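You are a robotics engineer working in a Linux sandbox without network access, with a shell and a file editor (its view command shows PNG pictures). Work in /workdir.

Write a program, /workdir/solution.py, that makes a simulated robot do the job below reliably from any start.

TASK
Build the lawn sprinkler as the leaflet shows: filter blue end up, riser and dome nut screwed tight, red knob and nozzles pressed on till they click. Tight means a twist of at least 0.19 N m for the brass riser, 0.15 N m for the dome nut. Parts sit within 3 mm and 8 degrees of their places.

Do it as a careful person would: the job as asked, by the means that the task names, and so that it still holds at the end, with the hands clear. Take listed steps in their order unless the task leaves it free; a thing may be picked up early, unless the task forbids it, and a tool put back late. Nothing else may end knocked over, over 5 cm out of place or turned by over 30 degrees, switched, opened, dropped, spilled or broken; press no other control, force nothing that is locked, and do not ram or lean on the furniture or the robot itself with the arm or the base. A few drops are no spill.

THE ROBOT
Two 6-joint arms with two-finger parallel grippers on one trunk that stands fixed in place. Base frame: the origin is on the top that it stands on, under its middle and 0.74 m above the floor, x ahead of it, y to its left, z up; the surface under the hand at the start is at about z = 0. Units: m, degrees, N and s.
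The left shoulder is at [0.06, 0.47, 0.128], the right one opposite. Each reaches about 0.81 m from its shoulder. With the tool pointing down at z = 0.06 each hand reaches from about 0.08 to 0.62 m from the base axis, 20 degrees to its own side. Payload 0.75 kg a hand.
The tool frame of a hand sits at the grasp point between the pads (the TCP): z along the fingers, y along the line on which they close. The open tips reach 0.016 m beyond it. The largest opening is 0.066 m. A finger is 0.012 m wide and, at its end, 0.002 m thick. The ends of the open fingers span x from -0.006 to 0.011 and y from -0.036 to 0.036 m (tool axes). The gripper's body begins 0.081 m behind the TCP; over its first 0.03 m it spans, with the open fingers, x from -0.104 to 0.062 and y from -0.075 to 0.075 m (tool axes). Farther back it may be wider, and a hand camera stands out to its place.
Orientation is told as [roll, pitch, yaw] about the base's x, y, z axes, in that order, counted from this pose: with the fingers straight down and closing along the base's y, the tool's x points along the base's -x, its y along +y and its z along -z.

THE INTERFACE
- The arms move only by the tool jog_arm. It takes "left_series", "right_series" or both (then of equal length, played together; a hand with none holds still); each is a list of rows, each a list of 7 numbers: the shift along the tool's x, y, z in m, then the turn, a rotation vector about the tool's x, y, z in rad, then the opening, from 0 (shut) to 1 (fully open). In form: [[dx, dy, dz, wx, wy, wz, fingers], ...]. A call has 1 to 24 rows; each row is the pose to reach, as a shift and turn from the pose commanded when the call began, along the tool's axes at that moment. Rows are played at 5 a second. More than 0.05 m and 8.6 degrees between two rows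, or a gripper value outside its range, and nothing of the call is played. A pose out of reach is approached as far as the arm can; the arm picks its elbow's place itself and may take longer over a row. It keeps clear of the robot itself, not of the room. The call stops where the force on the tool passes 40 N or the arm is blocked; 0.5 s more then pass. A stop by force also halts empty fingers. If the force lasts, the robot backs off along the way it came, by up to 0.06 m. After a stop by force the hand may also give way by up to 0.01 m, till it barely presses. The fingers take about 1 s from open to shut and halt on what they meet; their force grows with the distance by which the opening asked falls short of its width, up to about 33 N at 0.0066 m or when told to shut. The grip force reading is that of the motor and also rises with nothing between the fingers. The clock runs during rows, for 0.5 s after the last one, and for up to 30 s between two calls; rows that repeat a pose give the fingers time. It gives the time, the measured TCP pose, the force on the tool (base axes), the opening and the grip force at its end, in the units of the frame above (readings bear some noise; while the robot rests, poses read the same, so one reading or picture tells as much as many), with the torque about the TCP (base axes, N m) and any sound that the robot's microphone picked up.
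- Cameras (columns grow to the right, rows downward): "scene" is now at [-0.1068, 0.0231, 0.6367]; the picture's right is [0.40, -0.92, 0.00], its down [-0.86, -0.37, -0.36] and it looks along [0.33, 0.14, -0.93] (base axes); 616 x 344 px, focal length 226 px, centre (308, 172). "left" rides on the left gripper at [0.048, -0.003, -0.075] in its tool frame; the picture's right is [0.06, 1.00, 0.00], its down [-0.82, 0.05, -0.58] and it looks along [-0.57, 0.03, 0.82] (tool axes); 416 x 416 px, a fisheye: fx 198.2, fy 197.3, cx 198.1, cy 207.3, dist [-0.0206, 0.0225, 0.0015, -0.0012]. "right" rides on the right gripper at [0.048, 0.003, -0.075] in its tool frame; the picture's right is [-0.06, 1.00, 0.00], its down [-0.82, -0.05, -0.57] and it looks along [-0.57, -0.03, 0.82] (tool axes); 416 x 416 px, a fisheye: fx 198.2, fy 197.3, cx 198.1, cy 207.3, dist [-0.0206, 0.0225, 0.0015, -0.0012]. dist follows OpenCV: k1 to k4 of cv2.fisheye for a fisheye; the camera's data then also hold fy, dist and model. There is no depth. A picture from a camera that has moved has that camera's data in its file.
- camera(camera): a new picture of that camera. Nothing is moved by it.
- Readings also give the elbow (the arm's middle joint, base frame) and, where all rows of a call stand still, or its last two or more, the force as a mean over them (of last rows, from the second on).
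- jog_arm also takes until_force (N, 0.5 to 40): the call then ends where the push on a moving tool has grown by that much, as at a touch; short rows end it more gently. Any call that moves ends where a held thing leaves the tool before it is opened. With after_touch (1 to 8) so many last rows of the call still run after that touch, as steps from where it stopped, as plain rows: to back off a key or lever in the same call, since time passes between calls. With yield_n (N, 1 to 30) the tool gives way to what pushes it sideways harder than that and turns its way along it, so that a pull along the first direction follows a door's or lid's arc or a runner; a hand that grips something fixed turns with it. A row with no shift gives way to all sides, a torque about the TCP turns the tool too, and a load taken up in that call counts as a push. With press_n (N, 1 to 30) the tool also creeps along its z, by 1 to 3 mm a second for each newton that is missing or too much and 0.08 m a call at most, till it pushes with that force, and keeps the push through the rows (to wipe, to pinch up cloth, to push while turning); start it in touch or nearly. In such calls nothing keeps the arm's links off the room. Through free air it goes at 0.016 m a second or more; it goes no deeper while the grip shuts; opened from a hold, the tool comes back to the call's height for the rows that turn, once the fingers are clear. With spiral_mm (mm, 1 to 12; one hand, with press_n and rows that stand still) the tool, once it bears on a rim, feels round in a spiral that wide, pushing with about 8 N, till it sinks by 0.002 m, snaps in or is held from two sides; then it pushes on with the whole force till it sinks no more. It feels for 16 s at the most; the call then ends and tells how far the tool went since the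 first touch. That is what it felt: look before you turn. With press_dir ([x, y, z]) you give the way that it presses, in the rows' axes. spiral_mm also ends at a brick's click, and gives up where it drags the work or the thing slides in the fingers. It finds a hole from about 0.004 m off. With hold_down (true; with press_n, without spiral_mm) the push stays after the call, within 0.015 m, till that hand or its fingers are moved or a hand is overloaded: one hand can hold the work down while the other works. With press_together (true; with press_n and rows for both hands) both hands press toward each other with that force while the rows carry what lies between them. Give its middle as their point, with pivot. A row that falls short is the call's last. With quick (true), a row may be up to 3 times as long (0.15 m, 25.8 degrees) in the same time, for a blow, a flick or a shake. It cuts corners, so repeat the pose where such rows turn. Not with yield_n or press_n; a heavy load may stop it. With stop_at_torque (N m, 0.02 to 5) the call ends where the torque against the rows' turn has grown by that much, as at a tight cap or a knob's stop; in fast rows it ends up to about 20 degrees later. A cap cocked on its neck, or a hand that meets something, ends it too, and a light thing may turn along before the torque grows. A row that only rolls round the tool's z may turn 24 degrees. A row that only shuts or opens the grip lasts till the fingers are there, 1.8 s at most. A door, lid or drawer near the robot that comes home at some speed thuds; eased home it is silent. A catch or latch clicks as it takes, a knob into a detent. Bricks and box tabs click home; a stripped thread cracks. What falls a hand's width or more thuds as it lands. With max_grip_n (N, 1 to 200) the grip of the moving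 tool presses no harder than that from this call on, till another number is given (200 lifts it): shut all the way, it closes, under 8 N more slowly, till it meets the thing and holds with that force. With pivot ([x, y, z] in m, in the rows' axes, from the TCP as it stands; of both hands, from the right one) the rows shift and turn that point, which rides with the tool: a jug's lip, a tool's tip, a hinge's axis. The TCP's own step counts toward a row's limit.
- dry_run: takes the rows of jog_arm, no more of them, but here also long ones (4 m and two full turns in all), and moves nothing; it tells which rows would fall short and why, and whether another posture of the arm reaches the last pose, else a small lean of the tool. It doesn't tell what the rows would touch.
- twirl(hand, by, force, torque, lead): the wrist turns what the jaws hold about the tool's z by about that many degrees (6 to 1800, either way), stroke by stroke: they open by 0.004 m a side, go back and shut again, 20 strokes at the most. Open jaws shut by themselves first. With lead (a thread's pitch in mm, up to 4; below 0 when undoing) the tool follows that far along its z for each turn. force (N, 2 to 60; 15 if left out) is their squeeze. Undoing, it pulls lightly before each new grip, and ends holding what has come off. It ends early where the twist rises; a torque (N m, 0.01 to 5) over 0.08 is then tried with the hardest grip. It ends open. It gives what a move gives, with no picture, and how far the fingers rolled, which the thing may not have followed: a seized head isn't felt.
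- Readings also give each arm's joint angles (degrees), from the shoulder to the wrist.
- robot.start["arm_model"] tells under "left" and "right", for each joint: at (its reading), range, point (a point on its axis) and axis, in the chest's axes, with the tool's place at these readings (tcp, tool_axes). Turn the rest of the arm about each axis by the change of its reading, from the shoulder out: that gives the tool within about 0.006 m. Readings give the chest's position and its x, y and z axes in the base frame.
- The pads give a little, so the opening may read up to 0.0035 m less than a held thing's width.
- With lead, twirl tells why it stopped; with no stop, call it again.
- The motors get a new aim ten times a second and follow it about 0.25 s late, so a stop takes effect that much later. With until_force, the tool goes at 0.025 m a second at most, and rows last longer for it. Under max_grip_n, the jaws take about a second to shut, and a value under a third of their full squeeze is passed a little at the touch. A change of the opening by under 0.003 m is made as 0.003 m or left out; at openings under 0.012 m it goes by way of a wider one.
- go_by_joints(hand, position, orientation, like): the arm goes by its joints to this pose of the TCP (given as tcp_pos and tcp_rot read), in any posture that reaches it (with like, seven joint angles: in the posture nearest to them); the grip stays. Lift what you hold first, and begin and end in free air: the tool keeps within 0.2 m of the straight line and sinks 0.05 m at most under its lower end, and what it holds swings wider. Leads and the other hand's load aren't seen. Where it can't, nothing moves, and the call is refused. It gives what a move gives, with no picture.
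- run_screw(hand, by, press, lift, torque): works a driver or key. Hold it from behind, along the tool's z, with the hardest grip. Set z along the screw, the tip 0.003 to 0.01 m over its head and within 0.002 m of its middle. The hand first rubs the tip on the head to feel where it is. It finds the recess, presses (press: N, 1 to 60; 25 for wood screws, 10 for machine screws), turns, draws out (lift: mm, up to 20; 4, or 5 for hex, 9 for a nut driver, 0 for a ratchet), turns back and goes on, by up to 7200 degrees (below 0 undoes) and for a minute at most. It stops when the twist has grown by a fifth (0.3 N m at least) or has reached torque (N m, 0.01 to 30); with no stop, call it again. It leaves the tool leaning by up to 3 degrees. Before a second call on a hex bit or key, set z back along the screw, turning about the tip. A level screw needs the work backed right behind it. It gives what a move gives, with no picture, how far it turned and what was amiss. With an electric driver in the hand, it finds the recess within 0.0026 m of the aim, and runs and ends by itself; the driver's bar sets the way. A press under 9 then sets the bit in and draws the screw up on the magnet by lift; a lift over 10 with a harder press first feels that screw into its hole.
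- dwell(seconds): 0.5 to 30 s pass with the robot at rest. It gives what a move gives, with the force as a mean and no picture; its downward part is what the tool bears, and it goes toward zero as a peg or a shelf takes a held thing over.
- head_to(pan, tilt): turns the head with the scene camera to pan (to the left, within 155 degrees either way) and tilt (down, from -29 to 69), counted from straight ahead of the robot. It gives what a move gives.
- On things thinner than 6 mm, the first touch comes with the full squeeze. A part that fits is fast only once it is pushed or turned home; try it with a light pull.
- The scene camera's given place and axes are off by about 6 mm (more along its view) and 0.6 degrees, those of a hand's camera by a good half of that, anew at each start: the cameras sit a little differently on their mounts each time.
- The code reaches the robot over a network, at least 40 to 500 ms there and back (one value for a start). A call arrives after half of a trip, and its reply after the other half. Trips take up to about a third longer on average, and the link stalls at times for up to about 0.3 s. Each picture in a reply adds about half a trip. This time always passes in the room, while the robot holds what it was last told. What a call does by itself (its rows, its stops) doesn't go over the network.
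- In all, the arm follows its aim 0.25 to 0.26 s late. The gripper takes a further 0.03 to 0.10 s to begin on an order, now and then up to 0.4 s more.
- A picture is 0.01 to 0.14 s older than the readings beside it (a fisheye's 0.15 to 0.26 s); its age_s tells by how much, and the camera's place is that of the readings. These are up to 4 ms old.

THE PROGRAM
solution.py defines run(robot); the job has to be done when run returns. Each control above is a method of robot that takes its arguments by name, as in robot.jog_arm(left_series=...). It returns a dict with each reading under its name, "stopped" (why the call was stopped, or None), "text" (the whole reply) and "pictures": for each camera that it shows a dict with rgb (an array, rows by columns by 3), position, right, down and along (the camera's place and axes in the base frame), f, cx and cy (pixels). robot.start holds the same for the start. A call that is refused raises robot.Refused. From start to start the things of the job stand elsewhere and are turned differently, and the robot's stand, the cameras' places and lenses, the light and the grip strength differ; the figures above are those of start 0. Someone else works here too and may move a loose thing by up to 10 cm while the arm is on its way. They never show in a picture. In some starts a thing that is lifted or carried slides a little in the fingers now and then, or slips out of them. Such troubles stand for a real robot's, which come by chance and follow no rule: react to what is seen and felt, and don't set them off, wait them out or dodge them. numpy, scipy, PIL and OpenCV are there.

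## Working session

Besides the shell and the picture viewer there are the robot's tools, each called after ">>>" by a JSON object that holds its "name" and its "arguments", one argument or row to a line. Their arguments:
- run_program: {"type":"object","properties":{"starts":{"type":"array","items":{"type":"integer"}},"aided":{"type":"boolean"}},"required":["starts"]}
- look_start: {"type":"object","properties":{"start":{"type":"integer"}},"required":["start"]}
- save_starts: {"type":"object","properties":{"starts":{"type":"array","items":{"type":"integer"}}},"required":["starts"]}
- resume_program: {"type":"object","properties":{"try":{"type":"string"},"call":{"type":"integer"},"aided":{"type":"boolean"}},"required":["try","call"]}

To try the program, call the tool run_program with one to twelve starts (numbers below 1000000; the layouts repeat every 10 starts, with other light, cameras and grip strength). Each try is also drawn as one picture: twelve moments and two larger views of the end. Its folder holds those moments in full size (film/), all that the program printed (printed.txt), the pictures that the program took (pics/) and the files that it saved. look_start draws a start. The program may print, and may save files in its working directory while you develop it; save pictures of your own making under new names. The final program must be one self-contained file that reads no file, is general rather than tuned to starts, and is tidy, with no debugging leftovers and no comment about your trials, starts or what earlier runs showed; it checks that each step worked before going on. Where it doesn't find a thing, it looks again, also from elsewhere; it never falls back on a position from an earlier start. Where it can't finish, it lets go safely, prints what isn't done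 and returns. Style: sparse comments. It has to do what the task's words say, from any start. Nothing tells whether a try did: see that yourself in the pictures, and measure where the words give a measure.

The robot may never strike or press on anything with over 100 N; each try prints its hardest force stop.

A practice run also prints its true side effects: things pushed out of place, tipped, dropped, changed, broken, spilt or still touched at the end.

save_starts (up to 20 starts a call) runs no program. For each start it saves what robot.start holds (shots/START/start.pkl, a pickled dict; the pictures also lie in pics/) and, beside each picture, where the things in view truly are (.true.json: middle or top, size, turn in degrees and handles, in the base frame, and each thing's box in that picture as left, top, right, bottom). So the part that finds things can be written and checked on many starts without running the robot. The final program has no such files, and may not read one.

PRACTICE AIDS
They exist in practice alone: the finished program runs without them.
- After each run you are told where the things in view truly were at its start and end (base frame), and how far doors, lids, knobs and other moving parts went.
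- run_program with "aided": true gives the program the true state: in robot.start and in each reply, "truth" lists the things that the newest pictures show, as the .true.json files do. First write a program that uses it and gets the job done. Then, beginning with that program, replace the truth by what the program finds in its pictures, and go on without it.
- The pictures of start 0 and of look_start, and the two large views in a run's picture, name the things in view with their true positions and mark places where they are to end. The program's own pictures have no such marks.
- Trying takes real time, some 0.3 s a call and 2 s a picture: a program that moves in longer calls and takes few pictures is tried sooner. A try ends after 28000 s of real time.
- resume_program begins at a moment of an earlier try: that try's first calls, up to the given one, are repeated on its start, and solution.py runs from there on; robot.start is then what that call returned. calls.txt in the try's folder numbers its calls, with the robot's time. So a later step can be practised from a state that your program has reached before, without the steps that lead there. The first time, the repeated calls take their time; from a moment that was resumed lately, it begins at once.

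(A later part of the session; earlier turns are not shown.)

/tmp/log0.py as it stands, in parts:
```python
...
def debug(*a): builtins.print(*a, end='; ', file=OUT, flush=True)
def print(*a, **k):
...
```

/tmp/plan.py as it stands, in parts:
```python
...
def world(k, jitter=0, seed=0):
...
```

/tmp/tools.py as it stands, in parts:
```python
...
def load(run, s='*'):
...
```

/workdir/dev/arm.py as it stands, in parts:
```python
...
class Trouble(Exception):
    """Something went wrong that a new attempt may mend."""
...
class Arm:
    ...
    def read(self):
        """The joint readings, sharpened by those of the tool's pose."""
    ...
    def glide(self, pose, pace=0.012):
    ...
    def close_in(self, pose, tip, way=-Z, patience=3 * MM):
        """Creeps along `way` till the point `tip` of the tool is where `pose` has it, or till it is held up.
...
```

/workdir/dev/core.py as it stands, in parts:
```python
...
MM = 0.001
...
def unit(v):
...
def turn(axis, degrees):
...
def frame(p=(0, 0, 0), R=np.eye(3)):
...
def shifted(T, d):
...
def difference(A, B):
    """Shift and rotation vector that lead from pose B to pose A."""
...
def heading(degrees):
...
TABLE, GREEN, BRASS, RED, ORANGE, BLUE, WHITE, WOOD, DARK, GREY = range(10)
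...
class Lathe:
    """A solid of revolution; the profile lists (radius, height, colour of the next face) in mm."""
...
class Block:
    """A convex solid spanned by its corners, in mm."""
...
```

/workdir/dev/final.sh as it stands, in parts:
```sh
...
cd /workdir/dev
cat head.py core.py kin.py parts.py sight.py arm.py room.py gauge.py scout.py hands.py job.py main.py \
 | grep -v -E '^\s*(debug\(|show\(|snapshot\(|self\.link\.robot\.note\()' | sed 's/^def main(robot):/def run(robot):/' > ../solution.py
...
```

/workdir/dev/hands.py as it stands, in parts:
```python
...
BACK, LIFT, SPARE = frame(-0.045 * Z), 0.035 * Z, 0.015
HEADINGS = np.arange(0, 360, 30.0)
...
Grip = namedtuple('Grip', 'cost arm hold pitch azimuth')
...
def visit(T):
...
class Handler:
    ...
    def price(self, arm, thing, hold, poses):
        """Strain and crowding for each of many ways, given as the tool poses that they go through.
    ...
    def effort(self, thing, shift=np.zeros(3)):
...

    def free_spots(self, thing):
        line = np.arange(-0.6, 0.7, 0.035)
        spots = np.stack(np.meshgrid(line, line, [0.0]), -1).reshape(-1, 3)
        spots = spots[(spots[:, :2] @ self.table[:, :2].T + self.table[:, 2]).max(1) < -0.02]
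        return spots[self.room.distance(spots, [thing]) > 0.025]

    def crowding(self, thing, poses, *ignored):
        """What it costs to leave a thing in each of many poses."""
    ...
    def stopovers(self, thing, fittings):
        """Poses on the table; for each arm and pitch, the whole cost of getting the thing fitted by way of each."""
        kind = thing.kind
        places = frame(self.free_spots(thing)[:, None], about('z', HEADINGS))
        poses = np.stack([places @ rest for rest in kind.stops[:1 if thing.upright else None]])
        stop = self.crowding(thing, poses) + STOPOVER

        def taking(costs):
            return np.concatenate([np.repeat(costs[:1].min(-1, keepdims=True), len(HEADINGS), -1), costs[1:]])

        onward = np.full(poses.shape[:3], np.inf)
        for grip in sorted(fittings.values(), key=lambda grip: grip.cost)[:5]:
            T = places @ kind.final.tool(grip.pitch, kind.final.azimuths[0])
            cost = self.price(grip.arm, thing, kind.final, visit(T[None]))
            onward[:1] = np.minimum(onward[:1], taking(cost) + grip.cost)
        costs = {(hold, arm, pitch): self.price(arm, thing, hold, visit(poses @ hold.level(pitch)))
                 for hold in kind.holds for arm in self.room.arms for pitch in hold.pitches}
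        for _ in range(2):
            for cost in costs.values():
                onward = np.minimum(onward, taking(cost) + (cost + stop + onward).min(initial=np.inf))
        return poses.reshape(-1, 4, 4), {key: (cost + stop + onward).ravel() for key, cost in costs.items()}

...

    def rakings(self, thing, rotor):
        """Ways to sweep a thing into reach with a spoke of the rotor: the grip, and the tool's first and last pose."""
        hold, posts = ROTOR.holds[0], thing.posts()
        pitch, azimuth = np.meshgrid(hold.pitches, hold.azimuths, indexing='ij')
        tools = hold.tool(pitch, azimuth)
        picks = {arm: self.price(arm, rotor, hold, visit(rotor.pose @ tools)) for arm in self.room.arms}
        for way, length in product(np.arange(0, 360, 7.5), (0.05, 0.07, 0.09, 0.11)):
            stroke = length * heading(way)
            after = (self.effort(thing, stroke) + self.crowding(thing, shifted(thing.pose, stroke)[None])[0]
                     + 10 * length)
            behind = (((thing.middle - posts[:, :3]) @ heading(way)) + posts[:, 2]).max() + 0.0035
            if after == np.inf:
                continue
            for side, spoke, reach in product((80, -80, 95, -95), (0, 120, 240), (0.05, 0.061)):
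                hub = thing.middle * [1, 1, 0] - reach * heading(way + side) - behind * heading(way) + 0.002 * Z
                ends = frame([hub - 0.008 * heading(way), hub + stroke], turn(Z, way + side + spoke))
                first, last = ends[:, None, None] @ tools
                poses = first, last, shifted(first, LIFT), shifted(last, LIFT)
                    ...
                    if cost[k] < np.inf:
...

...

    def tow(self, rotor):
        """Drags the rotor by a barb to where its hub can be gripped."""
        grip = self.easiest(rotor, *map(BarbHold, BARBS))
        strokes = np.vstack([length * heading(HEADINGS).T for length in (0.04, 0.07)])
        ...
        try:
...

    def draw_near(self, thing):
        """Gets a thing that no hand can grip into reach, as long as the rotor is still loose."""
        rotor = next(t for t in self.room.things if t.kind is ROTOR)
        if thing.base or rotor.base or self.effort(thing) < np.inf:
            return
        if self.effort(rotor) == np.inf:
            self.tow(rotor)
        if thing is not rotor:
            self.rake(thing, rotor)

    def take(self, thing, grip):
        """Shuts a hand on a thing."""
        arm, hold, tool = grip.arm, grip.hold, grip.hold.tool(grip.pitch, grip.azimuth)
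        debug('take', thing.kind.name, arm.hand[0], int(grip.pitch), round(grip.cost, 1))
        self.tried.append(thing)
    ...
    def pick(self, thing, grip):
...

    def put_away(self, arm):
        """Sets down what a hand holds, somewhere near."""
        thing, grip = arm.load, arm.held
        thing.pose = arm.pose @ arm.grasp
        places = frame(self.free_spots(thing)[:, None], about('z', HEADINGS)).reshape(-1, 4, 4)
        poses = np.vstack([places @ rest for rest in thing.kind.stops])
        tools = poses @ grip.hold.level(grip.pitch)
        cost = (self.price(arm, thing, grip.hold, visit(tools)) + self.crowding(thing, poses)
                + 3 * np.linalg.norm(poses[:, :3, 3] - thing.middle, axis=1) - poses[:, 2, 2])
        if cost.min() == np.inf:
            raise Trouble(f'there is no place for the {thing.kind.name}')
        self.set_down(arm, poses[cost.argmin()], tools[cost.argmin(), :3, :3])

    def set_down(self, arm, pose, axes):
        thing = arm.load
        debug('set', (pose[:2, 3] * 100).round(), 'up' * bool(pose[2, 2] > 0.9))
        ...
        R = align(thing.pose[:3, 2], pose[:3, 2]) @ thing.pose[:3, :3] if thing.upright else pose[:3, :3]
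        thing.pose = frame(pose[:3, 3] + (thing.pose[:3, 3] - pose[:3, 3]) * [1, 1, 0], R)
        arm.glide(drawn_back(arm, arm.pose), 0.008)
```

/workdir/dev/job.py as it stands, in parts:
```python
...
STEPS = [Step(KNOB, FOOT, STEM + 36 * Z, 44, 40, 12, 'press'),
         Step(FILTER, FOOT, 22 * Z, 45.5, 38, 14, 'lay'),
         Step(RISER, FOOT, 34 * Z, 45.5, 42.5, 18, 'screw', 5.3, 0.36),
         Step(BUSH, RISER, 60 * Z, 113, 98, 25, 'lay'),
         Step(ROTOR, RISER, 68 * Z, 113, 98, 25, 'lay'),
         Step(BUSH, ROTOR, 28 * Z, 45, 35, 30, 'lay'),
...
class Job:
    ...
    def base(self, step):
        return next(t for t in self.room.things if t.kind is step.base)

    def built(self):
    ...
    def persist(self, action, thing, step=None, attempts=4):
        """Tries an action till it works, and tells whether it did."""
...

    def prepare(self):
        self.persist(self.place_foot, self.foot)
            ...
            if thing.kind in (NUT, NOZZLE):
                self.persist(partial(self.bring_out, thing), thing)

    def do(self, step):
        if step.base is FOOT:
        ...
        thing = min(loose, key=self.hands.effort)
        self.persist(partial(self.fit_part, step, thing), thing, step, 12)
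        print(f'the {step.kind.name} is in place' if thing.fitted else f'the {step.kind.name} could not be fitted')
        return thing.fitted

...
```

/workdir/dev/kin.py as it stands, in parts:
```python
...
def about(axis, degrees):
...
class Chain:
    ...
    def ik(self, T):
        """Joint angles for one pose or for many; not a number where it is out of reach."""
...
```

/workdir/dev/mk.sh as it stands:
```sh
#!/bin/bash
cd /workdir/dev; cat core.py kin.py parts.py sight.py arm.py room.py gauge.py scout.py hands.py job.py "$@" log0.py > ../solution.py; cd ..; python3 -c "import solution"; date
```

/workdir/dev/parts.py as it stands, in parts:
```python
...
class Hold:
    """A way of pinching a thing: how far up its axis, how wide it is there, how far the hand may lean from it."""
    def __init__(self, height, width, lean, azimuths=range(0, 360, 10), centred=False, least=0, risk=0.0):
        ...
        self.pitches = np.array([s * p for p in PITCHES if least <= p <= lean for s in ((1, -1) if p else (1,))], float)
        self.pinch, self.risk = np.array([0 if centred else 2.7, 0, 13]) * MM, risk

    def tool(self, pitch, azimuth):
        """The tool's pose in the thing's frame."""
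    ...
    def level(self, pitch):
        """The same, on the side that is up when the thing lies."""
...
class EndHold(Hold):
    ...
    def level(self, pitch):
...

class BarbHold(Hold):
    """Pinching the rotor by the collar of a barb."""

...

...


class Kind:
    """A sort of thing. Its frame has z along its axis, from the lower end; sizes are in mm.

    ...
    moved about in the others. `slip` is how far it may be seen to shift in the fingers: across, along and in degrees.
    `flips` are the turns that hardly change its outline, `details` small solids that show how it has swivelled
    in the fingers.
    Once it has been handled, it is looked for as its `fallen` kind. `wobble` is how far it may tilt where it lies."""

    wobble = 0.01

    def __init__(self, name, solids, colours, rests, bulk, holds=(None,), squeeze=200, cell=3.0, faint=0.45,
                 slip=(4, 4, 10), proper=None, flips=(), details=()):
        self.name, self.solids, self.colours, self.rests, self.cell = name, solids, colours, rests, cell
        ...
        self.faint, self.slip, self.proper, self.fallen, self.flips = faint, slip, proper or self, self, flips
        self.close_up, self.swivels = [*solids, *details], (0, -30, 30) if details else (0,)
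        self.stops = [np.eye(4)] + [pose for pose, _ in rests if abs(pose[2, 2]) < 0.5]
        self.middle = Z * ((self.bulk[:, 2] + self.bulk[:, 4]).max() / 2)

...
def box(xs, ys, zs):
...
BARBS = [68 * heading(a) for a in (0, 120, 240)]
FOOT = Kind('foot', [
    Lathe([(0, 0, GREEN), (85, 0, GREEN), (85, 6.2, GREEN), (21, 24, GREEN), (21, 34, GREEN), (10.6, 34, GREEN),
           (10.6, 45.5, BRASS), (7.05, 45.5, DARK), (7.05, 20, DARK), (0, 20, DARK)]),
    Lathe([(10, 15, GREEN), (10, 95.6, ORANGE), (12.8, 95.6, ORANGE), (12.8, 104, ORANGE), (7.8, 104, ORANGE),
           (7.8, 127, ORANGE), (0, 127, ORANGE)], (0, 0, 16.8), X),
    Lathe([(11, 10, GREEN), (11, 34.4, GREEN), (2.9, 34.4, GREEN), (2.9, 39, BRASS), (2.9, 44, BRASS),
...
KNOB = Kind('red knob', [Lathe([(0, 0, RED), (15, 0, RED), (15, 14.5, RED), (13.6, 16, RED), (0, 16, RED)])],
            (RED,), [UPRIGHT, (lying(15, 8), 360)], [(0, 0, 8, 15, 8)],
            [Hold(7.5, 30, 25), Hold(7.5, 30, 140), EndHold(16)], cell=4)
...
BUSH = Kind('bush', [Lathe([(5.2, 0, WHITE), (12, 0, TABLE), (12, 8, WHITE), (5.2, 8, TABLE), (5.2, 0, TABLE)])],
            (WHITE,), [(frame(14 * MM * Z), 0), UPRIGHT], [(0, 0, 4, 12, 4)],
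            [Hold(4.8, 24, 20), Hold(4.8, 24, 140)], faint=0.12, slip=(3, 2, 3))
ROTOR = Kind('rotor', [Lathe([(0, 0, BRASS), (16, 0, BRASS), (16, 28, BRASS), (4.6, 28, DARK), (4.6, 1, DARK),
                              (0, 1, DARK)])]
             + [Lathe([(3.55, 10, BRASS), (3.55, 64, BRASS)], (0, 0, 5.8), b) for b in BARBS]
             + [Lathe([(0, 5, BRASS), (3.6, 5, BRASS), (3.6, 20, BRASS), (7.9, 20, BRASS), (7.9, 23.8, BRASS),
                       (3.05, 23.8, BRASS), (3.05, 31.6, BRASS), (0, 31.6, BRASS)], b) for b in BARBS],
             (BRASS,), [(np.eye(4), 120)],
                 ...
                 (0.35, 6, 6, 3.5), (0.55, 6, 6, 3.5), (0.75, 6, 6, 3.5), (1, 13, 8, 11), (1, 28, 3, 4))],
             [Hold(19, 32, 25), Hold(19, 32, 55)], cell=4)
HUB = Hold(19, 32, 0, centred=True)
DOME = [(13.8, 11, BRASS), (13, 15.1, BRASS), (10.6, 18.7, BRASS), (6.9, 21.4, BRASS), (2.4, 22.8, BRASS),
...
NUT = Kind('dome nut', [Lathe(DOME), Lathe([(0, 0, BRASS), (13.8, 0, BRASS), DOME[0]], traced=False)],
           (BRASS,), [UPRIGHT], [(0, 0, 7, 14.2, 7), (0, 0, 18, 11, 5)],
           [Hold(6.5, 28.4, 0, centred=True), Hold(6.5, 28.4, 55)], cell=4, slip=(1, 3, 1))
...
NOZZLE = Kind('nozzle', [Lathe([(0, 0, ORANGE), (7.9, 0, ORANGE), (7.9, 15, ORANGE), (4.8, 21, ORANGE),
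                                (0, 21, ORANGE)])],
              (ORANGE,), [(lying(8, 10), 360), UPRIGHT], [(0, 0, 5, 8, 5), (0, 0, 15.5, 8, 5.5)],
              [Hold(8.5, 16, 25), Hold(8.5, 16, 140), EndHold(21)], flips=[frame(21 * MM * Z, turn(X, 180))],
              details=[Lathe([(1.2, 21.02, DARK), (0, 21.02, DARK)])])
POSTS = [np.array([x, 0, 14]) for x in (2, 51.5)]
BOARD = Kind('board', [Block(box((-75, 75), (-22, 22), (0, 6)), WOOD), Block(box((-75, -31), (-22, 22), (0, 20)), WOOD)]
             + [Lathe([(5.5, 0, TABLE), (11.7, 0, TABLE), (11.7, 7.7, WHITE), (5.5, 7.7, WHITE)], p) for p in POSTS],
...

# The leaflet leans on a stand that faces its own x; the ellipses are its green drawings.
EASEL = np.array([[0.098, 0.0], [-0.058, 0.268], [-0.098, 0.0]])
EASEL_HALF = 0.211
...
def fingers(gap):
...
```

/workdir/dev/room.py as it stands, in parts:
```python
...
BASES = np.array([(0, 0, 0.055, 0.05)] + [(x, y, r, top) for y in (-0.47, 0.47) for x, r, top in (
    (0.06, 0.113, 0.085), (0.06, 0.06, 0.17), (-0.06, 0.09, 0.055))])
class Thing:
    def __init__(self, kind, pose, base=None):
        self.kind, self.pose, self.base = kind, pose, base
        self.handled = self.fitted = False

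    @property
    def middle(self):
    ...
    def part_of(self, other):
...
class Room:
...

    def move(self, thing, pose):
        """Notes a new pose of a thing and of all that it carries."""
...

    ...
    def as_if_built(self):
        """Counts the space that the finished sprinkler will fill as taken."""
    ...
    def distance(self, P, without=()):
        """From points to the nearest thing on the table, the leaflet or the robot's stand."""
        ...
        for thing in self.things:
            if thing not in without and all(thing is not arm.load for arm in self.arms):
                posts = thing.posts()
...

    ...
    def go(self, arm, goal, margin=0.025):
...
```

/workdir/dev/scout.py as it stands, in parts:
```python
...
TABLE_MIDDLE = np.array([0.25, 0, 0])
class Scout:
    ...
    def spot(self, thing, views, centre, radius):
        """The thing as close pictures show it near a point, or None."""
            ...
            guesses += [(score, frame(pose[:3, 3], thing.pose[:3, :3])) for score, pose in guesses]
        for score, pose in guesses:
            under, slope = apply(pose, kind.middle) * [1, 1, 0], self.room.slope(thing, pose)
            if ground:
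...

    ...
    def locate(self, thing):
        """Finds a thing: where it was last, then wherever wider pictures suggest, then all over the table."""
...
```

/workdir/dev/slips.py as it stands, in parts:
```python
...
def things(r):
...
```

```bash
cd /workdir/dev; export PYTHONPATH=$PYTHONPATH:.; cat ed.py; cat > w3.py <<'E'
import re
def sub(f, a, b):
    s = open(f).read(); assert s.count(a) == 1, (f, a, s.count(a)); open(f, 'w').write(s.replace(a, b))
def between(f, a, b, new):
    s = open(f).read(); i = s.index(a); j = s.index(b, i); open(f, 'w').write(s[:i] + new + s[j:])
sub('parts.py', '''        self.pinch, self.risk = np.array([0 if centred else 2.7, 0, 13]) * MM, risk
''', '''        self.pinch, self.risk = np.array([0 if centred else 2.7, 0, 13]) * MM, risk
        self.ways = np.array(list(product(self.pitches, self.azimuths)))
''')
between('parts.py', 'class BarbHold', 'class Kind:', '''class SideHold(Hold):
    """Pinching a thing off its axis."""

    def __init__(self, place, *how):
        super().__init__(*how)
        self.place = place * MM

    def tool(self, pitch, azimuth):
        return shifted(super().tool(pitch, azimuth), self.place)


''')
sub('parts.py', '''    `flips` are the turns that hardly change its outline, `details` small solids that show how it has swivelled
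    in the fingers.
    Once it has been handled, it is looked for as its `fallen` kind. `wobble` is how far it may tilt where it lies."""
''', '''    `flips` are the turns that hardly change its outline, `details` small solids that show how it has swivelled
    in the fingers. With its `edges` (a point, the way that it faces, a cost) it can sweep other things along.
    Once it has been handled, it is looked for as its `fallen` kind. `wobble` is how far it may tilt where it lies."""
''')
sub('parts.py', "proper=None, flips=(), details=()):", "proper=None, flips=(), details=(), edges=()):")
sub('parts.py', "        self.close_up, self.swivels = [*solids, *details], (0, -30, 30) if details else (0,)\n",
    "        self.close_up, self.swivels, self.edges = [*solids, *details], (0, -30, 30) if details else (0,), edges\n")
sub('parts.py', "             [Hold(19, 32, 25), Hold(19, 32, 55)], cell=4)\n", '''             [Hold(19, 32, 25), Hold(19, 32, 55)], cell=4,
             edges=[(reach * heading(a) + 3.5 * heading(a + side), a + side, (reach + abs(side)) / 10)
                    for a, side, reach in product((0, 120, 240), (80, -80, 95, -95), (50, 61))])
''')
between('parts.py', "BOARD = Kind(", "\n# The leaflet leans", '''PLANK = [Block(box((-75, 75), (-22, 22), (0, 6)), WOOD), Block(box((-75, -31), (-22, 22), (0, 20)), WOOD)]
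RINGS = [Lathe([(5.5, 0, TABLE), (11.7, 0, TABLE), (11.7, 7.7, WHITE), (5.5, 7.7, WHITE)], p) for p in POSTS]
BOARD, BARE_BOARD = (
    Kind('board', solids, colours, [(np.eye(4), 360)],
         [(x, y, 3, 13, 3) for x in range(-20, 70, 21) for y in (-11, 11)]
         + [(x, y, 10, 13, 10) for x in (-64, -42) for y in (-11, 11)] + [(p[0], 0, 10, 9, 7) for p in POSTS],
         [None, SideHold(-53 * X, 15, 44, 55, range(0, 360, 90))], cell=4, faint=0.35, flips=[frame(R=turn(Z, 180))],
         edges=[(x * X + 22 * heading(a), a, x / 40) for x in (10, 35, 56) for a in (90, -90)] + [(75 * X, 0, 2)])
    for solids, colours in ((PLANK + RINGS, (WOOD, WHITE)), (PLANK, (WOOD,))))
''')
sub('room.py', "        self.handled = self.fitted = False\n", "        self.handled, self.fitted, self.home = False, False, None\n")
sub('room.py', "all(thing is not arm.load for arm in self.arms)", "not any(thing.part_of(arm.load) for arm in self.arms)")
sub('scout.py', '''        for score, pose in guesses:
            under''', '''        if kind is BARE_BOARD:
            guesses.append((1.0, thing.pose))
        for score, pose in guesses:
            under''')
sub('hands.py', '''    def free_spots(self, thing):
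        line = np.arange(-0.6, 0.7, 0.035)
''', '''    def free_places(self, thing):
        """Poses on the table: each of the headings at each free spot."""
        line = np.arange(-0.6, 0.7, 0.035)
''')
sub('hands.py', "        return spots[self.room.distance(spots, [thing]) > 0.025]\n", "        return frame(spots[self.room.distance(spots, [thing]) > 0.025, None], about('z', HEADINGS))\n")
sub('hands.py', '''        kind = thing.kind
        places = frame(self.free_spots(thing)[:, None], about('z', HEADINGS))
''', '''        kind, places = thing.kind, self.free_places(thing)
''')
between('hands.py', "    def rakings(", "    def tow(", '''    def prices(self, thing, *poses):
        """The cost of lifting a thing at one pose, or of carrying it between two, for each arm and way to hold it."""
        hold = thing.kind.holds[0]
        tools = [pose @ hold.tool(*hold.ways.T) for pose in poses]
        route = visit(*tools) if len(poses) == 1 else tools + [shifted(T, LIFT) for T in tools]
        return np.array([self.price(arm, thing, hold, route) for arm in self.room.arms])

    def relay(self, thing, onward):
        """Picks a thing up in a grip that suits what follows, changing grips on the table if need be.

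        `onward` has the `prices` of what follows. Returns the grip's index in these."""
        hold, arms = thing.kind.holds[0], self.room.arms

        def through(places, costs):
            best = np.transpose(np.unravel_index(np.argsort(costs, None)[:16], costs.shape))
            return best, np.array([self.price(arms[a], thing, hold, visit(places @ hold.tool(*hold.ways[k])))
                                   + costs[a, k] for a, k in best])

        for _ in range(3):
            picks, stop = self.prices(thing, thing.pose), None
            a, k = np.unravel_index((picks + onward).argmin(), picks.shape)
            if picks[a, k] + onward[a, k] == np.inf:
                places = self.free_places(thing).reshape(-1, 4, 4)
                (best, first), detour = through(places, picks), np.linalg.norm(places[:, :3, 3] - TABLE_MIDDLE, axis=1)
                cost = (first.min(0) + np.minimum(through(places, onward)[1].min(0), 100 + 50 * detour)
                        + self.crowding(thing, places))
                if cost.min() == np.inf or onward.min() == np.inf:
                    break
                (a, k), stop = best[first[:, cost.argmin()].argmin()], places[cost.argmin()]
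            self.pick(thing, Grip(picks[a, k], arms[a], hold, *hold.ways[k]))
            if stop is None:
                return a, k
            self.set_down(arms[a], stop, (stop @ hold.tool(*hold.ways[k]))[:3, :3])
        raise Trouble(f'no grip on the {thing.kind.name} was found')

    def rakings(self, thing, rake):
        """Ways to sweep a thing into reach with another: their `prices`, and that one's first and last poses."""
        posts, costs, sweeps = thing.posts(), [], []
        for way, length in product(np.arange(0, 360, 7.5), (0.05, 0.07, 0.09, 0.11)):
            stroke = length * heading(way)
            after = (self.effort(thing, stroke) + self.crowding(thing, shifted(thing.pose, stroke)[None])[0]
                     + 10 * length)
            behind = (((thing.middle - posts[:, :3]) @ heading(way)) + posts[:, 2]).max()
            for point, facing, risk in rake.kind.edges if after < np.inf else ():
                R = turn(Z, way - facing)
                start = thing.middle * [1, 1, 0] - behind * heading(way) - R @ point * MM + 0.002 * Z
                poses = frame(np.linspace(start - 0.008 * heading(way), start + stroke, 3), R)
                risk += after + 2 * self.crowding(rake, poses, thing).mean()
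                if risk < np.inf:
                    costs.append(risk + self.prices(rake, *poses[::2]))
                    sweeps.append(poses[::2])
        return np.array(costs), sweeps

    def rake(self, thing, rake):
        """Sweeps a thing into reach with another, and tells whether there was a way to."""
        costs, sweeps = self.rakings(thing, rake)
        if costs.min(initial=np.inf) == np.inf:
            return False
        if rake.kind is not ROTOR and rake.home is None:
            rake.home = rake.pose
        a, k = self.relay(rake, costs.min(0))
        arm, hold, thing.handled = self.room.arms[a], rake.kind.holds[0], True
        first, last = sweeps[costs[:, a, k].argmin()] @ hold.tool(*hold.ways[k])
        debug('rake', (last - first)[:2, 3] / MM)
        self.room.go(arm, arm.chain.ik(shifted(first, LIFT)))
        arm.glide(shifted(first, 0.009 * Z), 0.008)
        arm.close_in(first, hold.pinch)
        arm.glide(last, 0.003)
        thing.pose = shifted(thing.pose, (last - first)[:3, 3])
        arm.glide(shifted(last, LIFT), 0.008)
        self.put_away(arm)
        self.scout.locate(thing)
        return True

    def take_home(self, thing):
        """Returns a borrowed thing to its place."""
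        if thing.home is not None and np.linalg.norm(difference(thing.pose, thing.home) / np.repeat([1, 10], 3)) > 0.025:
            self.put_away(self.room.arms[self.relay(thing, self.prices(thing, thing.home))[0]])

''')
sub('hands.py', "*map(BarbHold, BARBS))", "*(SideHold(barb, 21, 15.8, 55) for barb in BARBS))")
between('hands.py', "    def draw_near(", "    def take(", '''    def draw_near(self, thing):
        """Gets a thing that no hand can grip into reach: with the rotor while that is loose, else with the board."""
        rotor, board = self.room.first(ROTOR), self.room.first(BOARD, BARE_BOARD)
        if thing.base or self.effort(thing) < np.inf:
            return
        if not rotor.base:
            if self.effort(rotor) == np.inf:
                self.tow(rotor)
            if thing is rotor or self.rake(thing, rotor):
                return
        board.kind = BOARD if any(t.base is board for t in self.room.things) else BARE_BOARD
        self.rake(thing, board)

''')
between('hands.py', "    def put_away(", "    def set_down(", '''    def put_away(self, arm):
        """Sets down what a hand holds: at its home if it has one and the grip allows, else somewhere near."""
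        thing, grip, stops = arm.load, arm.held, arm.load.kind.stops
        self.room.move(thing, arm.pose @ arm.grasp)
        tool = grip.hold.level(grip.pitch) if len(stops) > 1 else grip.hold.tool(grip.pitch, grip.azimuth)
        poses = np.vstack([self.free_places(thing).reshape(-1, 4, 4) @ rest for rest in stops])
        cost = self.crowding(thing, poses) + 3 * np.linalg.norm(poses[:, :3, 3] - thing.middle, axis=1) - poses[:, 2, 2]
        if thing.home is not None:
            poses[0], cost[0] = thing.home, -100
        cost += self.price(arm, thing, grip.hold, visit(poses @ tool))
        if cost.min() == np.inf:
            raise Trouble(f'there is no place for the {thing.kind.name}')
        self.set_down(arm, poses[cost.argmin()], (poses[cost.argmin()] @ tool)[:3, :3])

''')
sub('hands.py', "        thing.pose = frame(pose[:3, 3] + (thing.pose[:3, 3] - pose[:3, 3]) * [1, 1, 0], R)\n", "        self.room.move(thing, frame(pose[:3, 3] + (thing.pose[:3, 3] - pose[:3, 3]) * [1, 1, 0], R))\n")
sub('room.py', "    def move(self, thing, pose):", '''    def first(self, *kinds):
        return next(thing for thing in self.things if thing.kind in kinds)

    def move(self, thing, pose):''')
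sub('job.py', "        return next(t for t in self.room.things if t.kind is step.base)\n", "        return self.room.first(step.base)\n")
sub('job.py', '''thing, step, 12)
''', '''thing, step, 12)
        self.return_board()
''')
sub('job.py', '''    def prepare(self):''', '''    def return_board(self):
        board = self.room.first(BOARD, BARE_BOARD)
        if not self.persist(partial(self.hands.take_home, board), board):
            print('the board is not back in its place')

    def prepare(self):''')
sub('job.py', '''                self.persist(partial(self.bring_out, thing), thing)
''', '''                self.persist(partial(self.bring_out, thing), thing)
                self.return_board()
''')
E
python3 w3.py; grep -n "free_spots" *.py | cut -c1-60; grep -n "def difference" -A8 core.py; grep -n "^TABLE_MIDDLE" *.py; grep -n "import" core.py; head -20 base0.py | cut -c1-150 | head -3
```

```text
def sub(f, a, b, n=1):
    s = open(f).read(); assert a in s, (f, a); open(f, 'w').write(s.replace(a, b, n))
def between(f, a, b, new):
    """replaces from the start of a up to the start of b"""
    s = open(f).read(); i = s.index(a); j = s.index(b, i + 1) if b else len(s); open(f, 'w').write(s[:i] + new + s[j:])
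hands_old.py:56:    def free_spots(self, thing):
hands_old.py:72:        places = frame(self.free_spots(thing
mc4.py:11:        places = frame(H.free_spots(rotor)[:, None
r3.py:9:        spot = H.free_spots(nut); p = spot[room.rand
w3.py:53:sub('hands.py', '''    def free_spots(self, thing):
w3.py:61:        places = frame(self.free_spots(thing)[:, No
52:def difference(A, B):
53-    """Shift and rotation vector that lead from pose B to pose A."""
54-    return np.concatenate([A[..., :3, 3] - B[..., :3, 3],
55-                           rotvec(A[..., :3, :3] @ np.swapaxes(B[..., :3, :3], -1, -2))], -1)
56-
57-
58-def twist(x):
59-    return frame(x[:3], Rot.from_rotvec(x[3:]).as_matrix())
60-
scout.py:5:TABLE_MIDDLE = np.array([0.25, 0, 0])
1:from collections import namedtuple
2:from contextlib import contextmanager, suppress
3:from copy import copy
4:from functools import cached_property, partial
5:from itertools import product
7:import cv2
8:import numpy as np
9:from scipy.optimize import least_squares
10:from scipy.spatial import ConvexHull
11:from scipy.spatial.transform import Rotation as Rot
import numpy as np, cv2, time, pickle
from scipy.spatial.transform import Rotation as Rot
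R0 = np.diag([-1.0, 1.0, -1.0])
```

```bash
cd /workdir/dev; export PYTHONPATH=$PYTHONPATH:.; cat > mc8.py <<'E'
from plan import *
import sys
def trial(k, i, pose):
    link, room = world(k); J = Job(link, room, None); H = J.hands; H.doubt = 0.0
    thing = room.things[i]; thing.pose = pose; out = []; t0 = time.time()
    board, rotor = room.first(BOARD), room.first(ROTOR)
    for t in room.things:
        if t.kind is BUSH: t.base = board
    def pick(t, g): out.append(f'pick {g.arm.hand[0]} {g.pitch:.0f} {g.azimuth:.0f}'); H.last = g
    def set_down(arm, p, axes): out.append(f'set {p[:2, 3].round(2)}'); room.move(H.rk, p)
    H.pick, H.set_down = pick, set_down
    late = thing.kind in (NUT, NOZZLE)
    if late: room.things = [t for t in room.things if t.kind in (FOOT, BOARD, NUT, NOZZLE)]; room.posts = np.vstack([BASES, (*room.things[0].pose[:2, 3], 0.076, 0.155)])
    for rk in [board] if late else [rotor, board]:
        H.rk = rk; home = rk.pose
        costs, sweeps = H.rakings(thing, rk)
        if costs.min(initial=np.inf) == np.inf: out.append('no ' + rk.kind.name); continue
        try:
            a, kk = H.relay(rk, costs.min(0)); out.append(f'{rk.kind.name} rakes {costs[:, a, kk].min():.1f}')
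            if rk is board and np.abs(rk.pose - home).max() > 0: H.relay(rk, H.prices(rk, home)); out.append('home')
        except Trouble as e: out.append('FAIL')
        break
    print(k, thing.kind.name, thing.middle[:2].round(3), *out, round(time.time() - t0), flush=True)
def index(k, kind): return next(i for i, t in enumerate(world(k)[1].things) if t.kind is kind)
if sys.argv[1] == '0':
    trial(5, index(5, NUT), frame([0.673, -0.176, 0])); trial(8, index(8, KNOB), frame([-0.074, -0.31, 0]))
bad = pickle.load(open('/tmp/bad.pkl', 'rb')); n = -1
for k, i, pose, tag in bad:
    link, room = world(k); H = Job(link, room, None).hands; H.doubt = 0.01; thing = room.things[i]
    if thing.kind is ROTOR: continue
    if thing.kind is NOZZLE:
        with room.as_if_built(): hem = H.effort(thing)
        if hem >= H.effort(thing) + 1.5: continue
    n += 1
    if n % 4 == 2 * int(sys.argv[1]): trial(k, i, pose)
E
(timeout 560 python3 mc8.py 0 > /tmp/m0.txt 2>&1 & timeout 560 python3 mc8.py 1 > /tmp/m1.txt 2>&1; wait); cat /tmp/m0.txt /tmp/m1.txt | cut -c1-200
```

```text
5 dome nut [ 0.67 -0.18] pick r 17 90 set [ 0.52 -0.14] pick r 25 0 board rakes 5.6 pick r 17 90 home 6
8 red knob [-0.07 -0.31] no rotor no board 4
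1 riser [0.62 0.06] pick l 40 30 rotor rakes 17.7 21
2 filter [ 0.73 -0.13] no rotor no board 5
2 filter [ 0.75 -0.27] pick l -17 320 set [ 0.49 -0.  ] pick r 45 280 rotor rakes 24.4 14
2 filter [ 0.71 -0.18] no rotor no board 7
3 nozzle [0.07 0.19] pick r -35 270 set [ 0.38 -0.11] pick l 17 0 board rakes 4.4 pick r -35 270 home 7
4 nozzle [0.74 0.15] pick r -5 90 set [ 0.31 -0.18] pick l 35 0 board rakes 7.7 pick r -5 90 home 4
4 nozzle [0.69 0.12] pick r -5 90 set [ 0.31 -0.18] pick l 35 0 board rakes 5.5 pick r -5 90 home 5
5 dome nut [ 0.64 -0.12] pick r 17 90 set [ 0.52 -0.18] pick r 25 0 board rakes 4.8 pick r 17 90 home 5
5 dome nut [ 0.66 -0.13] pick r 17 90 set [ 0.52 -0.14] pick r 25 0 board rakes 5.9 pick r 17 90 home 4
5 dome nut [ 0.68 -0.13] pick r 17 90 set [ 0.52 -0.21] pick r -45 180 board rakes 17.9 pick r 17 90 home 4
8 nozzle [-0.02  0.1 ] no board 2
8 red knob [-0.06 -0.25] pick l -35 30 set [ 0.28 -0.18] pick r 55 70 rotor rakes 24.3 5
9 nozzle [0.71 0.22] pick l -35 180 board rakes 5.4 3
1 riser [0.61 0.07] pick l 35 30 rotor rakes 17.4 24
2 filter [ 0.73 -0.26] pick l -17 340 set [ 0.45 -0.  ] pick r 45 310 rotor rakes 23.2 13
2 filter [ 0.74 -0.23] pick l -17 330 set [ 0.45 -0.04] pick r -45 10 rotor rakes 28.2 9
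3 nozzle [-0.01  0.26] pick r -35 270 set [0.17 0.03] pick l -45 270 board rakes 9.3 pick r -35 270 home 4
4 nozzle [0.75 0.26] pick r -5 90 set [ 0.24 -0.18] pick l -45 270 board rakes 6.3 pick r -5 90 home 4
4 nozzle [0.75 0.21] pick r -5 90 set [ 0.31 -0.18] pick l 35 0 board rakes 6.5 pick r -5 90 home 4
5 nozzle [0.04 0.33] no board 2
5 dome nut [ 0.62 -0.09] pick l 35 0 board rakes 4.5 5
5 dome nut [ 0.61 -0.09] pick l 35 0 board rakes 4.3 5
7 riser [ 0.04 -0.14] pick l 55 250 rotor rakes 22.5 6
8 red knob [-0.06 -0.31] no rotor no board 4
8 red knob [-0.06 -0.34] no rotor no board 4
```

```bash
cd /workdir/dev; ./mk.sh main.py; cat sum.sh dbg.sh
```

```text
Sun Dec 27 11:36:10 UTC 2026
#!/bin/bash
# usage: sum.sh run -> troubles and key numbers for each start
for d in /workdir/runs/$(printf %03d $1)_start*; do s=${d##*start}; echo "== $s: $(./dbg.sh $1 $s 5000 | grep -v 'is in place' | grep -oE '(the|no) [a-zA-Z_ :,()0-9-]+ ?\[[0-9]+\]$' | cut -c1-110 | tr '\n' ';' | cut -c1-${2:-900})"; done
#!/bin/bash
# usage: dbg.sh run start [width]
sed -E 's/\([0-9, .-]+\) ?//g; s/ +/ /g; s/; / /g' /workdir/runs/$(printf %03d $1)_start$2/debug.txt | cut -c1-${3:-1200}
```

>>> {"name": "run_program", "arguments": {
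  "starts": [175,179],
  "aided": true
}}

```text
start 175: the program ran to its end; ended at 2239 s after 1124 calls; force stops 0; side effects: none; picture: runs/062_start175/film.png
truly, at the start (base frame, m): sprinkler foot middle [0.318, 0.022, 0.023], turned -44.0 degrees; water filter middle [0.299, -0.126, 0.018], turned -99.0 degrees; nylon bush middle [0.531, -0.18, 0.018], turned 127.0 degrees; nylon bush middle [0.501, -0.139, 0.018], turned 127.0 degrees; sprinkler rotor middle [0.133, 0.171, 0.016], turned -128.0 degrees; brass riser middle [0.518, -0.263, 0.013], turned -54.0 degrees; spray nozzle middle [0.16, 0.34, 0.008], turned 23.0 degrees; spray nozzle middle [0.075, 0.01, 0.008], turned -69.0 degrees; spray nozzle middle [0.099, 0.345, 0.008], turned 23.0 degrees; dome nut middle [0.598, -0.139, 0.012], turned 161.0 degrees; flow knob middle [0.397, -0.219, 0.008], turned -31.0 degrees; leaflet middle [0.183, -0.297, 0.133], turned 150.0 degrees
truly, at the end (base frame, m): sprinkler foot middle [0.317, 0.023, 0.023], turned -44.0 degrees; nylon bush middle [0.302, 0.037, 0.134], turned 165.0 degrees; sprinkler rotor middle [0.317, 0.03, 0.118], turned -115.0 degrees; brass riser middle [0.302, 0.037, 0.091], turned -177.0 degrees; spray nozzle middle [0.246, -0.002, 0.137], turned -30.0 degrees; spray nozzle middle [0.295, 0.105, 0.137], turned -55.0 degrees; spray nozzle middle [0.363, 0.009, 0.137], turned 110.0 degrees; dome nut middle [0.302, 0.037, 0.151], turned -34.0 degrees; flow knob middle [0.347, -0.006, 0.044], turned -108.0 degrees

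start 179: the program ran to its end; ended at 2189 s after 1297 calls; force stops 0; side effects: none; picture: runs/062_start179/film.png
truly, at the start (base frame, m): sprinkler foot middle [0.392, 0.111, 0.023], turned 42.0 degrees; water filter middle [0.517, -0.015, 0.018], turned -119.0 degrees; nylon bush middle [0.146, -0.129, 0.018], turned 73.0 degrees; nylon bush middle [0.161, -0.081, 0.018], turned 73.0 degrees; sprinkler rotor middle [0.479, 0.415, 0.016], turned -113.0 degrees; brass riser middle [0.149, -0.26, 0.013], turned 157.0 degrees; spray nozzle middle [0.609, 0.204, 0.008], turned 141.0 degrees; spray nozzle middle [0.315, 0.211, 0.008], turned 143.0 degrees; spray nozzle middle [0.663, 0.076, 0.008], turned 43.0 degrees; dome nut middle [0.47, 0.006, 0.012], turned -120.0 degrees; flow knob middle [0.203, 0.071, 0.008], turned 150.0 degrees; parts board middle [0.161, -0.079, 0.01], turned 73.0 degrees; leaflet middle [0.142, 0.254, 0.133], turned 37.0 degrees
truly, at the end (base frame, m): sprinkler foot middle [0.392, 0.111, 0.023], turned 42.0 degrees; nylon bush middle [0.376, 0.097, 0.134], turned 28.0 degrees; sprinkler rotor middle [0.368, 0.083, 0.118], turned 149.0 degrees; brass riser middle [0.376, 0.097, 0.091], turned -120.0 degrees; spray nozzle middle [0.343, 0.157, 0.137], turned 94.0 degrees; spray nozzle middle [0.444, 0.097, 0.137], turned 120.0 degrees; spray nozzle middle [0.342, 0.039, 0.137], turned 30.0 degrees; dome nut middle [0.376, 0.097, 0.151], turned -153.0 degrees; flow knob middle [0.422, 0.138, 0.044], turned -179.0 degrees
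```

```bash
cd /workdir/dev; export PYTHONPATH=$PYTHONPATH:.; ./dbg.sh 62 175 420 | sed -n 7,9p; ./dbg.sh 62 179 300 | head -2; cat > w4.py <<'E'
from tools import *
import sys
L = load(int(sys.argv[1]), sys.argv[2]); last = {}; t = 0
for j, (n, kw, r) in enumerate(L):
    t = r.get('time_s', t) if isinstance(r, dict) else t
    if n == 'note' and kw.get('kind') == 'board' and t > 300: print(j, int(t), kw['tag'], np.round(kw.get('quality', 0), 2), round(kw.get('shown', 0), 2), kw.get('count'), (kw['pose'][:3, 3] * 1000).round() if 'pose' in kw else ((kw['wide'] - kw['was'])[:3, 3] * 1000).round())
    T = r.get('truth') if isinstance(r, dict) else None
    for th in [] if not T else T if isinstance(T, list) else T['things']:
        if ('board' in th['name'] or 'nut' in th['name']) and th['centre'][2] < 0.014:
            v = np.r_[th['centre'][:2], th['yaw'] / 1000 * ('board' in th['name'])]
            if np.abs(v - last.get(th['name'], 9)).max() > 0.004: print('   ', int(t), th['name'], th['centre'], th['yaw'], th['tilt']); last[th['name']] = v
E
python3 w4.py 62 175
```

```text
take dome nut r 35 1.6 set [ 31. -11.] up take dome nut l 17 1.2 set [21. 14.] up take dome nut l 0 1.1 gate [-0.1 0.2] left [ 0.6 -0.1 5.8] felt [ 0.6 -0.3 4. ] r 254 2.8 r 299 3.9 r 299 4.4 r 299 2.8 r 304 2.6 r 299 0.8 r 299 -1.2 50:0.19 49:0.21 48:0.25 47:0.27 46:0.27 45:0.29 44:0.29 43:0.27 42:0.26 41:0.31 r 104 -1.8 96:0.31  rise -1.7 0.86 the dome nut is in place [1361]
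spin [9 9 9 9 8 7 3 7 7 8 8 9] take nozzle l -45 2.1 set [24. 21.] up take nozzle l -5 0.7 gate [-0.2 0. ] left [ 0.7 -0. 4.2] -0.0,-0.2 -0.2,-0.5 -0.1,-0.5 0.6,-0.3 1.4,-0.6 3.7,-0.3 3.8,-0.1 3.8,-0.0 9 128.6 0 3.5,1.0 3.5,1.0 3.6,1.0 9 127.5 0 13 126.2 0 17 122.2 1  the nozzle is in place [1500]
spin [9 8 8 8 8 8 4 8 8 8 8 8] take nozzle l -90 1.0 set [23. 21.]  take nozzle l 45 1.9 set [24. 21.] up take nozzle l -5 0.7 gate [-0.4 0.5] left [ 0.2 -0.3 5.7] 0.0,0.1 -0.0,0.1 0.0,-0.0 0.5,-0.2 0.6,-0.1 0.7,0.0 0.8,0.0 0.9,0.3 1.1,0.1 1.2,0.1 1.2,0.1 1.3,0.2 1.5,0.2 1.7,0.5 3.8,-0.1 3.8,-0.1 3.8,-0.0 9 127.0 0 13 124.7 0 17 120.5 1  the nozzle is in place [1680]
left [ 0.01 0.32 -0.29 -1.8 0.33 0.69] [380.22 101.47] 42.7 right [-0.02 0.04 0.35 2.98 -2.07 1.12] [372.69 105.11] 43.2 take nozzle l 90 0.6 set [38. 23.]  take rotor l 45 1.6 rake [-59.66 -77.75] set [56. 14.] up take red knob l -5 1.2 gate [ 0.2 -0.6] left [ 0.3 -0.6 8. ] felt [-0.5 0.2 0.1] 9 36
take filter r -25 0.9 gate [-0.5 -0.2] left [ 0.2 0.6 14. ] gate [0.2 0.4] left [ 0.4 -0.5 0.2]  rise -0.7 0.87 the filter is in place [609]
    0 dome nut [0.598, -0.139, 0.012] 161.0 0
    61 parts board [0.5, -0.138, 0.01] 127.0 0
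227 414 spot 0.92 0 318 [ 502. -137.    1.]
228 414 spot 0.32 0 304 [ 482. -109.    0.]
229 414 spot 0.39 0 316 [ 498. -131.    0.]
230 414 spot 0.3 0 308 [ 483. -110.   -0.]
233 418 spot 0.39 0 682 [ 505. -140.    0.]
234 418 spot 0.17 0 631 [ 486. -107.   -0.]
235 418 spot 0.81 0 706 [ 503. -137.    0.]
236 418 spot 0.24 0 618 [ 484. -110.   -0.]
    1286 dome nut [0.31, -0.112, 0.013] -98.0 1
    1350 dome nut [0.203, 0.135, 0.012] 171.0 1
```

```bash
cd /workdir/dev; export PYTHONPATH=$PYTHONPATH:.; cat resume.py; cat r3.py | head -30; ./dbg.sh 62 175 100 | head -7 | cut -c1-10 >/dev/null
```

```text
"""usage: resume.py run start name  -> writes /workdir/dev/state.py and prints the call number"""
from tools import *
import sys, base64, zlib
L = load(int(sys.argv[1]), sys.argv[2]); st = dict(state(L, sys.argv[3] if len(sys.argv) > 3 else None))
def plain(v):
    if isinstance(v, np.ndarray): return ('np', v.tolist())
    if isinstance(v, np.generic): return v.item()
    if isinstance(v, dict): return {k: plain(x) for k, x in v.items()}
    if isinstance(v, (list, tuple)): return [plain(x) for x in v]
    return v
open('/workdir/dev/state.py', 'w').write('STATE = ' + repr(plain(st)) + '\n')
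print('resume', glob.glob(f'/workdir/runs/{int(sys.argv[1]):03d}_start{sys.argv[2]}')[0], 'call', st['call'], st['name'])


def topple(job, nut, by):
    H, room = job.hands, job.room
    grips = [g for g in H.all_grips(nut) if abs(g.pitch) >= 45]
    grip = min(grips, key=lambda g: g.cost); H.pick(nut, grip); arm = grip.arm
    best = None
    for _ in range(600):
        spot = H.free_spots(nut); p = spot[room.random.integers(len(spot))]
        if room.distance(p[None], [nut])[0] < 0.05: continue
        az = room.random.uniform(0, 360)
        pitch = grip.pitch - (by if grip.pitch >= 0 else -by)
        R = grip_axes(az, pitch); T = frame(p + 0.035 * Z - R @ grip.hold.pinch, R)
        c = H.price(arm, nut, grip.hold, visit(T[None]))[0]
        if c < 4: best = T; break
    room.go(arm, arm.chain.ik(shifted(best, LIFT))); arm.glide(best); H.let_go(arm); H.withdraw(arm)


def main(robot):
    link = Link(robot)
    room = Room([Arm(link, hand) for hand in ('left', 'right')])
    scout = Scout(link, room)
    surveyed(scout); snapshot(robot, room, 'surveyed')
    job = Job(link, room, scout); H = job.hands
    nut = next(t for t in room.things if t.kind is NUT)
    for n in range(4):
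        try:
            topple(job, nut, (95, 108)[n % 2])
            scout.locate(nut)
            t = truth(robot, 'nut')[0]
```

```bash
cd /workdir/dev; export PYTHONPATH=$PYTHONPATH:.; cat > r4.py <<'E'


ROTOR.edges = ()
ZONES = {}
_price, _do = Handler.price, Job.do


def price(self, arm, thing, hold, poses):
    cost = _price(self, arm, thing, hold, poses)
    if thing in ZONES:
        p0 = ZONES[thing]; d = poses[0][..., :3, 3] + 0.013 * poses[0][..., :3, 2] - p0
        cost = np.where((d @ unit((p0 - TABLE_MIDDLE) * [1, 1, 0]) > -0.03) & (np.linalg.norm(d, axis=-1) < 0.12) & (d[..., 2] < 0.03), np.inf, cost)
    return cost


def do(self, step):
    if step in (STEPS[0], STEPS[6], STEPS[9]) if False else any(step is STEPS[k] for k in (0, 6, 9)):
        thing = next(t for t in self.room.things if t.kind.proper is step.kind and not t.fitted)
        ZONES[thing] = thing.middle
    return _do(self, step)


Handler.price, Job.do = price, do
E
./mk.sh main.py r4.py
```

```text
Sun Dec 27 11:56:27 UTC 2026
```

>>> {"name": "run_program", "arguments": {
  "starts": [175,179,170],
  "aided": true
}}

```text
start 175: the program ran to its end; ended at 3264 s after 1469 calls; force stops 0; side effects: none; picture: runs/063_start175/film.png
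truly, at the start (base frame, m): sprinkler foot middle [0.318, 0.022, 0.023], turned -44.0 degrees; water filter middle [0.299, -0.126, 0.018], turned -99.0 degrees; nylon bush middle [0.531, -0.18, 0.018], turned 127.0 degrees; nylon bush middle [0.501, -0.139, 0.018], turned 127.0 degrees; sprinkler rotor middle [0.133, 0.171, 0.016], turned -128.0 degrees; brass riser middle [0.518, -0.263, 0.013], turned -54.0 degrees; spray nozzle middle [0.16, 0.34, 0.008], turned 23.0 degrees; spray nozzle middle [0.075, 0.01, 0.008], turned -69.0 degrees; spray nozzle middle [0.099, 0.345, 0.008], turned 23.0 degrees; dome nut middle [0.598, -0.139, 0.012], turned 161.0 degrees; flow knob middle [0.397, -0.219, 0.008], turned -31.0 degrees; leaflet middle [0.183, -0.297, 0.133], turned 150.0 degrees
truly, at the end (base frame, m): sprinkler foot middle [0.316, 0.024, 0.023], turned -44.0 degrees; nylon bush middle [0.302, 0.039, 0.098], turned -106.0 degrees; nylon bush middle [0.302, 0.039, 0.134], turned 179.0 degrees; sprinkler rotor middle [0.318, 0.033, 0.118], turned -112.0 degrees; brass riser middle [0.301, 0.038, 0.091], turned 179.0 degrees; spray nozzle middle [0.248, -0.003, 0.137], turned -49.0 degrees; spray nozzle middle [0.292, 0.106, 0.137], turned -64.0 degrees; spray nozzle middle [0.099, 0.345, 0.008], turned 23.0 degrees; dome nut middle [0.301, 0.038, 0.151], turned -75.0 degrees; flow knob middle [0.346, -0.005, 0.044], turned -80.0 degrees
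not fitted: nozzle

start 179: the program ran to its end; ended at 2678 s after 1496 calls; force stops 0; side effects: none; picture: runs/063_start179/film.png
truly, at the start (base frame, m): sprinkler foot middle [0.392, 0.111, 0.023], turned 42.0 degrees; water filter middle [0.517, -0.015, 0.018], turned -119.0 degrees; nylon bush middle [0.146, -0.129, 0.018], turned 73.0 degrees; nylon bush middle [0.161, -0.081, 0.018], turned 73.0 degrees; sprinkler rotor middle [0.479, 0.415, 0.016], turned -113.0 degrees; brass riser middle [0.149, -0.26, 0.013], turned 157.0 degrees; spray nozzle middle [0.609, 0.204, 0.008], turned 141.0 degrees; spray nozzle middle [0.315, 0.211, 0.008], turned 143.0 degrees; spray nozzle middle [0.663, 0.076, 0.008], turned 43.0 degrees; dome nut middle [0.47, 0.006, 0.012], turned -120.0 degrees; flow knob middle [0.203, 0.071, 0.008], turned 150.0 degrees; parts board middle [0.161, -0.079, 0.01], turned 73.0 degrees; leaflet middle [0.142, 0.254, 0.133], turned 37.0 degrees
truly, at the end (base frame, m): sprinkler foot middle [0.391, 0.11, 0.023], turned 41.0 degrees; nylon bush middle [0.374, 0.096, 0.134], turned 70.0 degrees; sprinkler rotor middle [0.388, 0.106, 0.118], turned -55.0 degrees; brass riser middle [0.375, 0.096, 0.091], turned -180.0 degrees; spray nozzle middle [0.38, 0.028, 0.137], turned 166.0 degrees; spray nozzle middle [0.313, 0.125, 0.137], turned 63.0 degrees; spray nozzle middle [0.43, 0.135, 0.137], turned 22.0 degrees; dome nut middle [0.375, 0.096, 0.151], turned -160.0 degrees; flow knob middle [0.422, 0.137, 0.044], turned -153.0 degrees

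start 170: the program ran to its end; ended at 2614 s after 1320 calls; force stops 0; side effects: none; picture: runs/063_start170/film.png
truly, at the start (base frame, m): sprinkler foot middle [0.157, 0.073, 0.023], turned -90.0 degrees; water filter middle [0.09, -0.241, 0.018], turned -89.0 degrees; nylon bush middle [0.354, -0.164, 0.018], turned 108.0 degrees; nylon bush middle [0.339, -0.117, 0.018], turned 108.0 degrees; sprinkler rotor middle [0.313, 0.336, 0.016], turned -76.0 degrees; brass riser middle [0.03, -0.11, 0.013], turned -17.0 degrees; spray nozzle middle [0.278, 0.195, 0.008], turned -6.0 degrees; spray nozzle middle [0.196, 0.524, 0.008], turned 153.0 degrees; spray nozzle middle [0.201, 0.211, 0.008], turned 16.0 degrees; dome nut middle [0.346, 0.085, 0.012], turned -105.0 degrees; flow knob middle [0.216, -0.259, 0.008], turned -132.0 degrees; parts board middle [0.338, -0.115, 0.01], turned 108.0 degrees
truly, at the end (base frame, m): sprinkler foot middle [0.197, 0.073, 0.023], turned -89.0 degrees; sprinkler rotor middle [0.214, 0.09, 0.118], turned -104.0 degrees; brass riser middle [0.197, 0.094, 0.091], turned -117.0 degrees; spray nozzle middle [0.263, 0.078, 0.137], turned -64.0 degrees; spray nozzle middle [0.179, 0.492, 0.008], turned 57.0 degrees; spray nozzle middle [0.178, 0.159, 0.137], turned 31.0 degrees; dome nut middle [0.197, 0.094, 0.151], turned 58.0 degrees; flow knob middle [0.198, 0.032, 0.044], turned -146.0 degrees
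not fitted: nozzle
```

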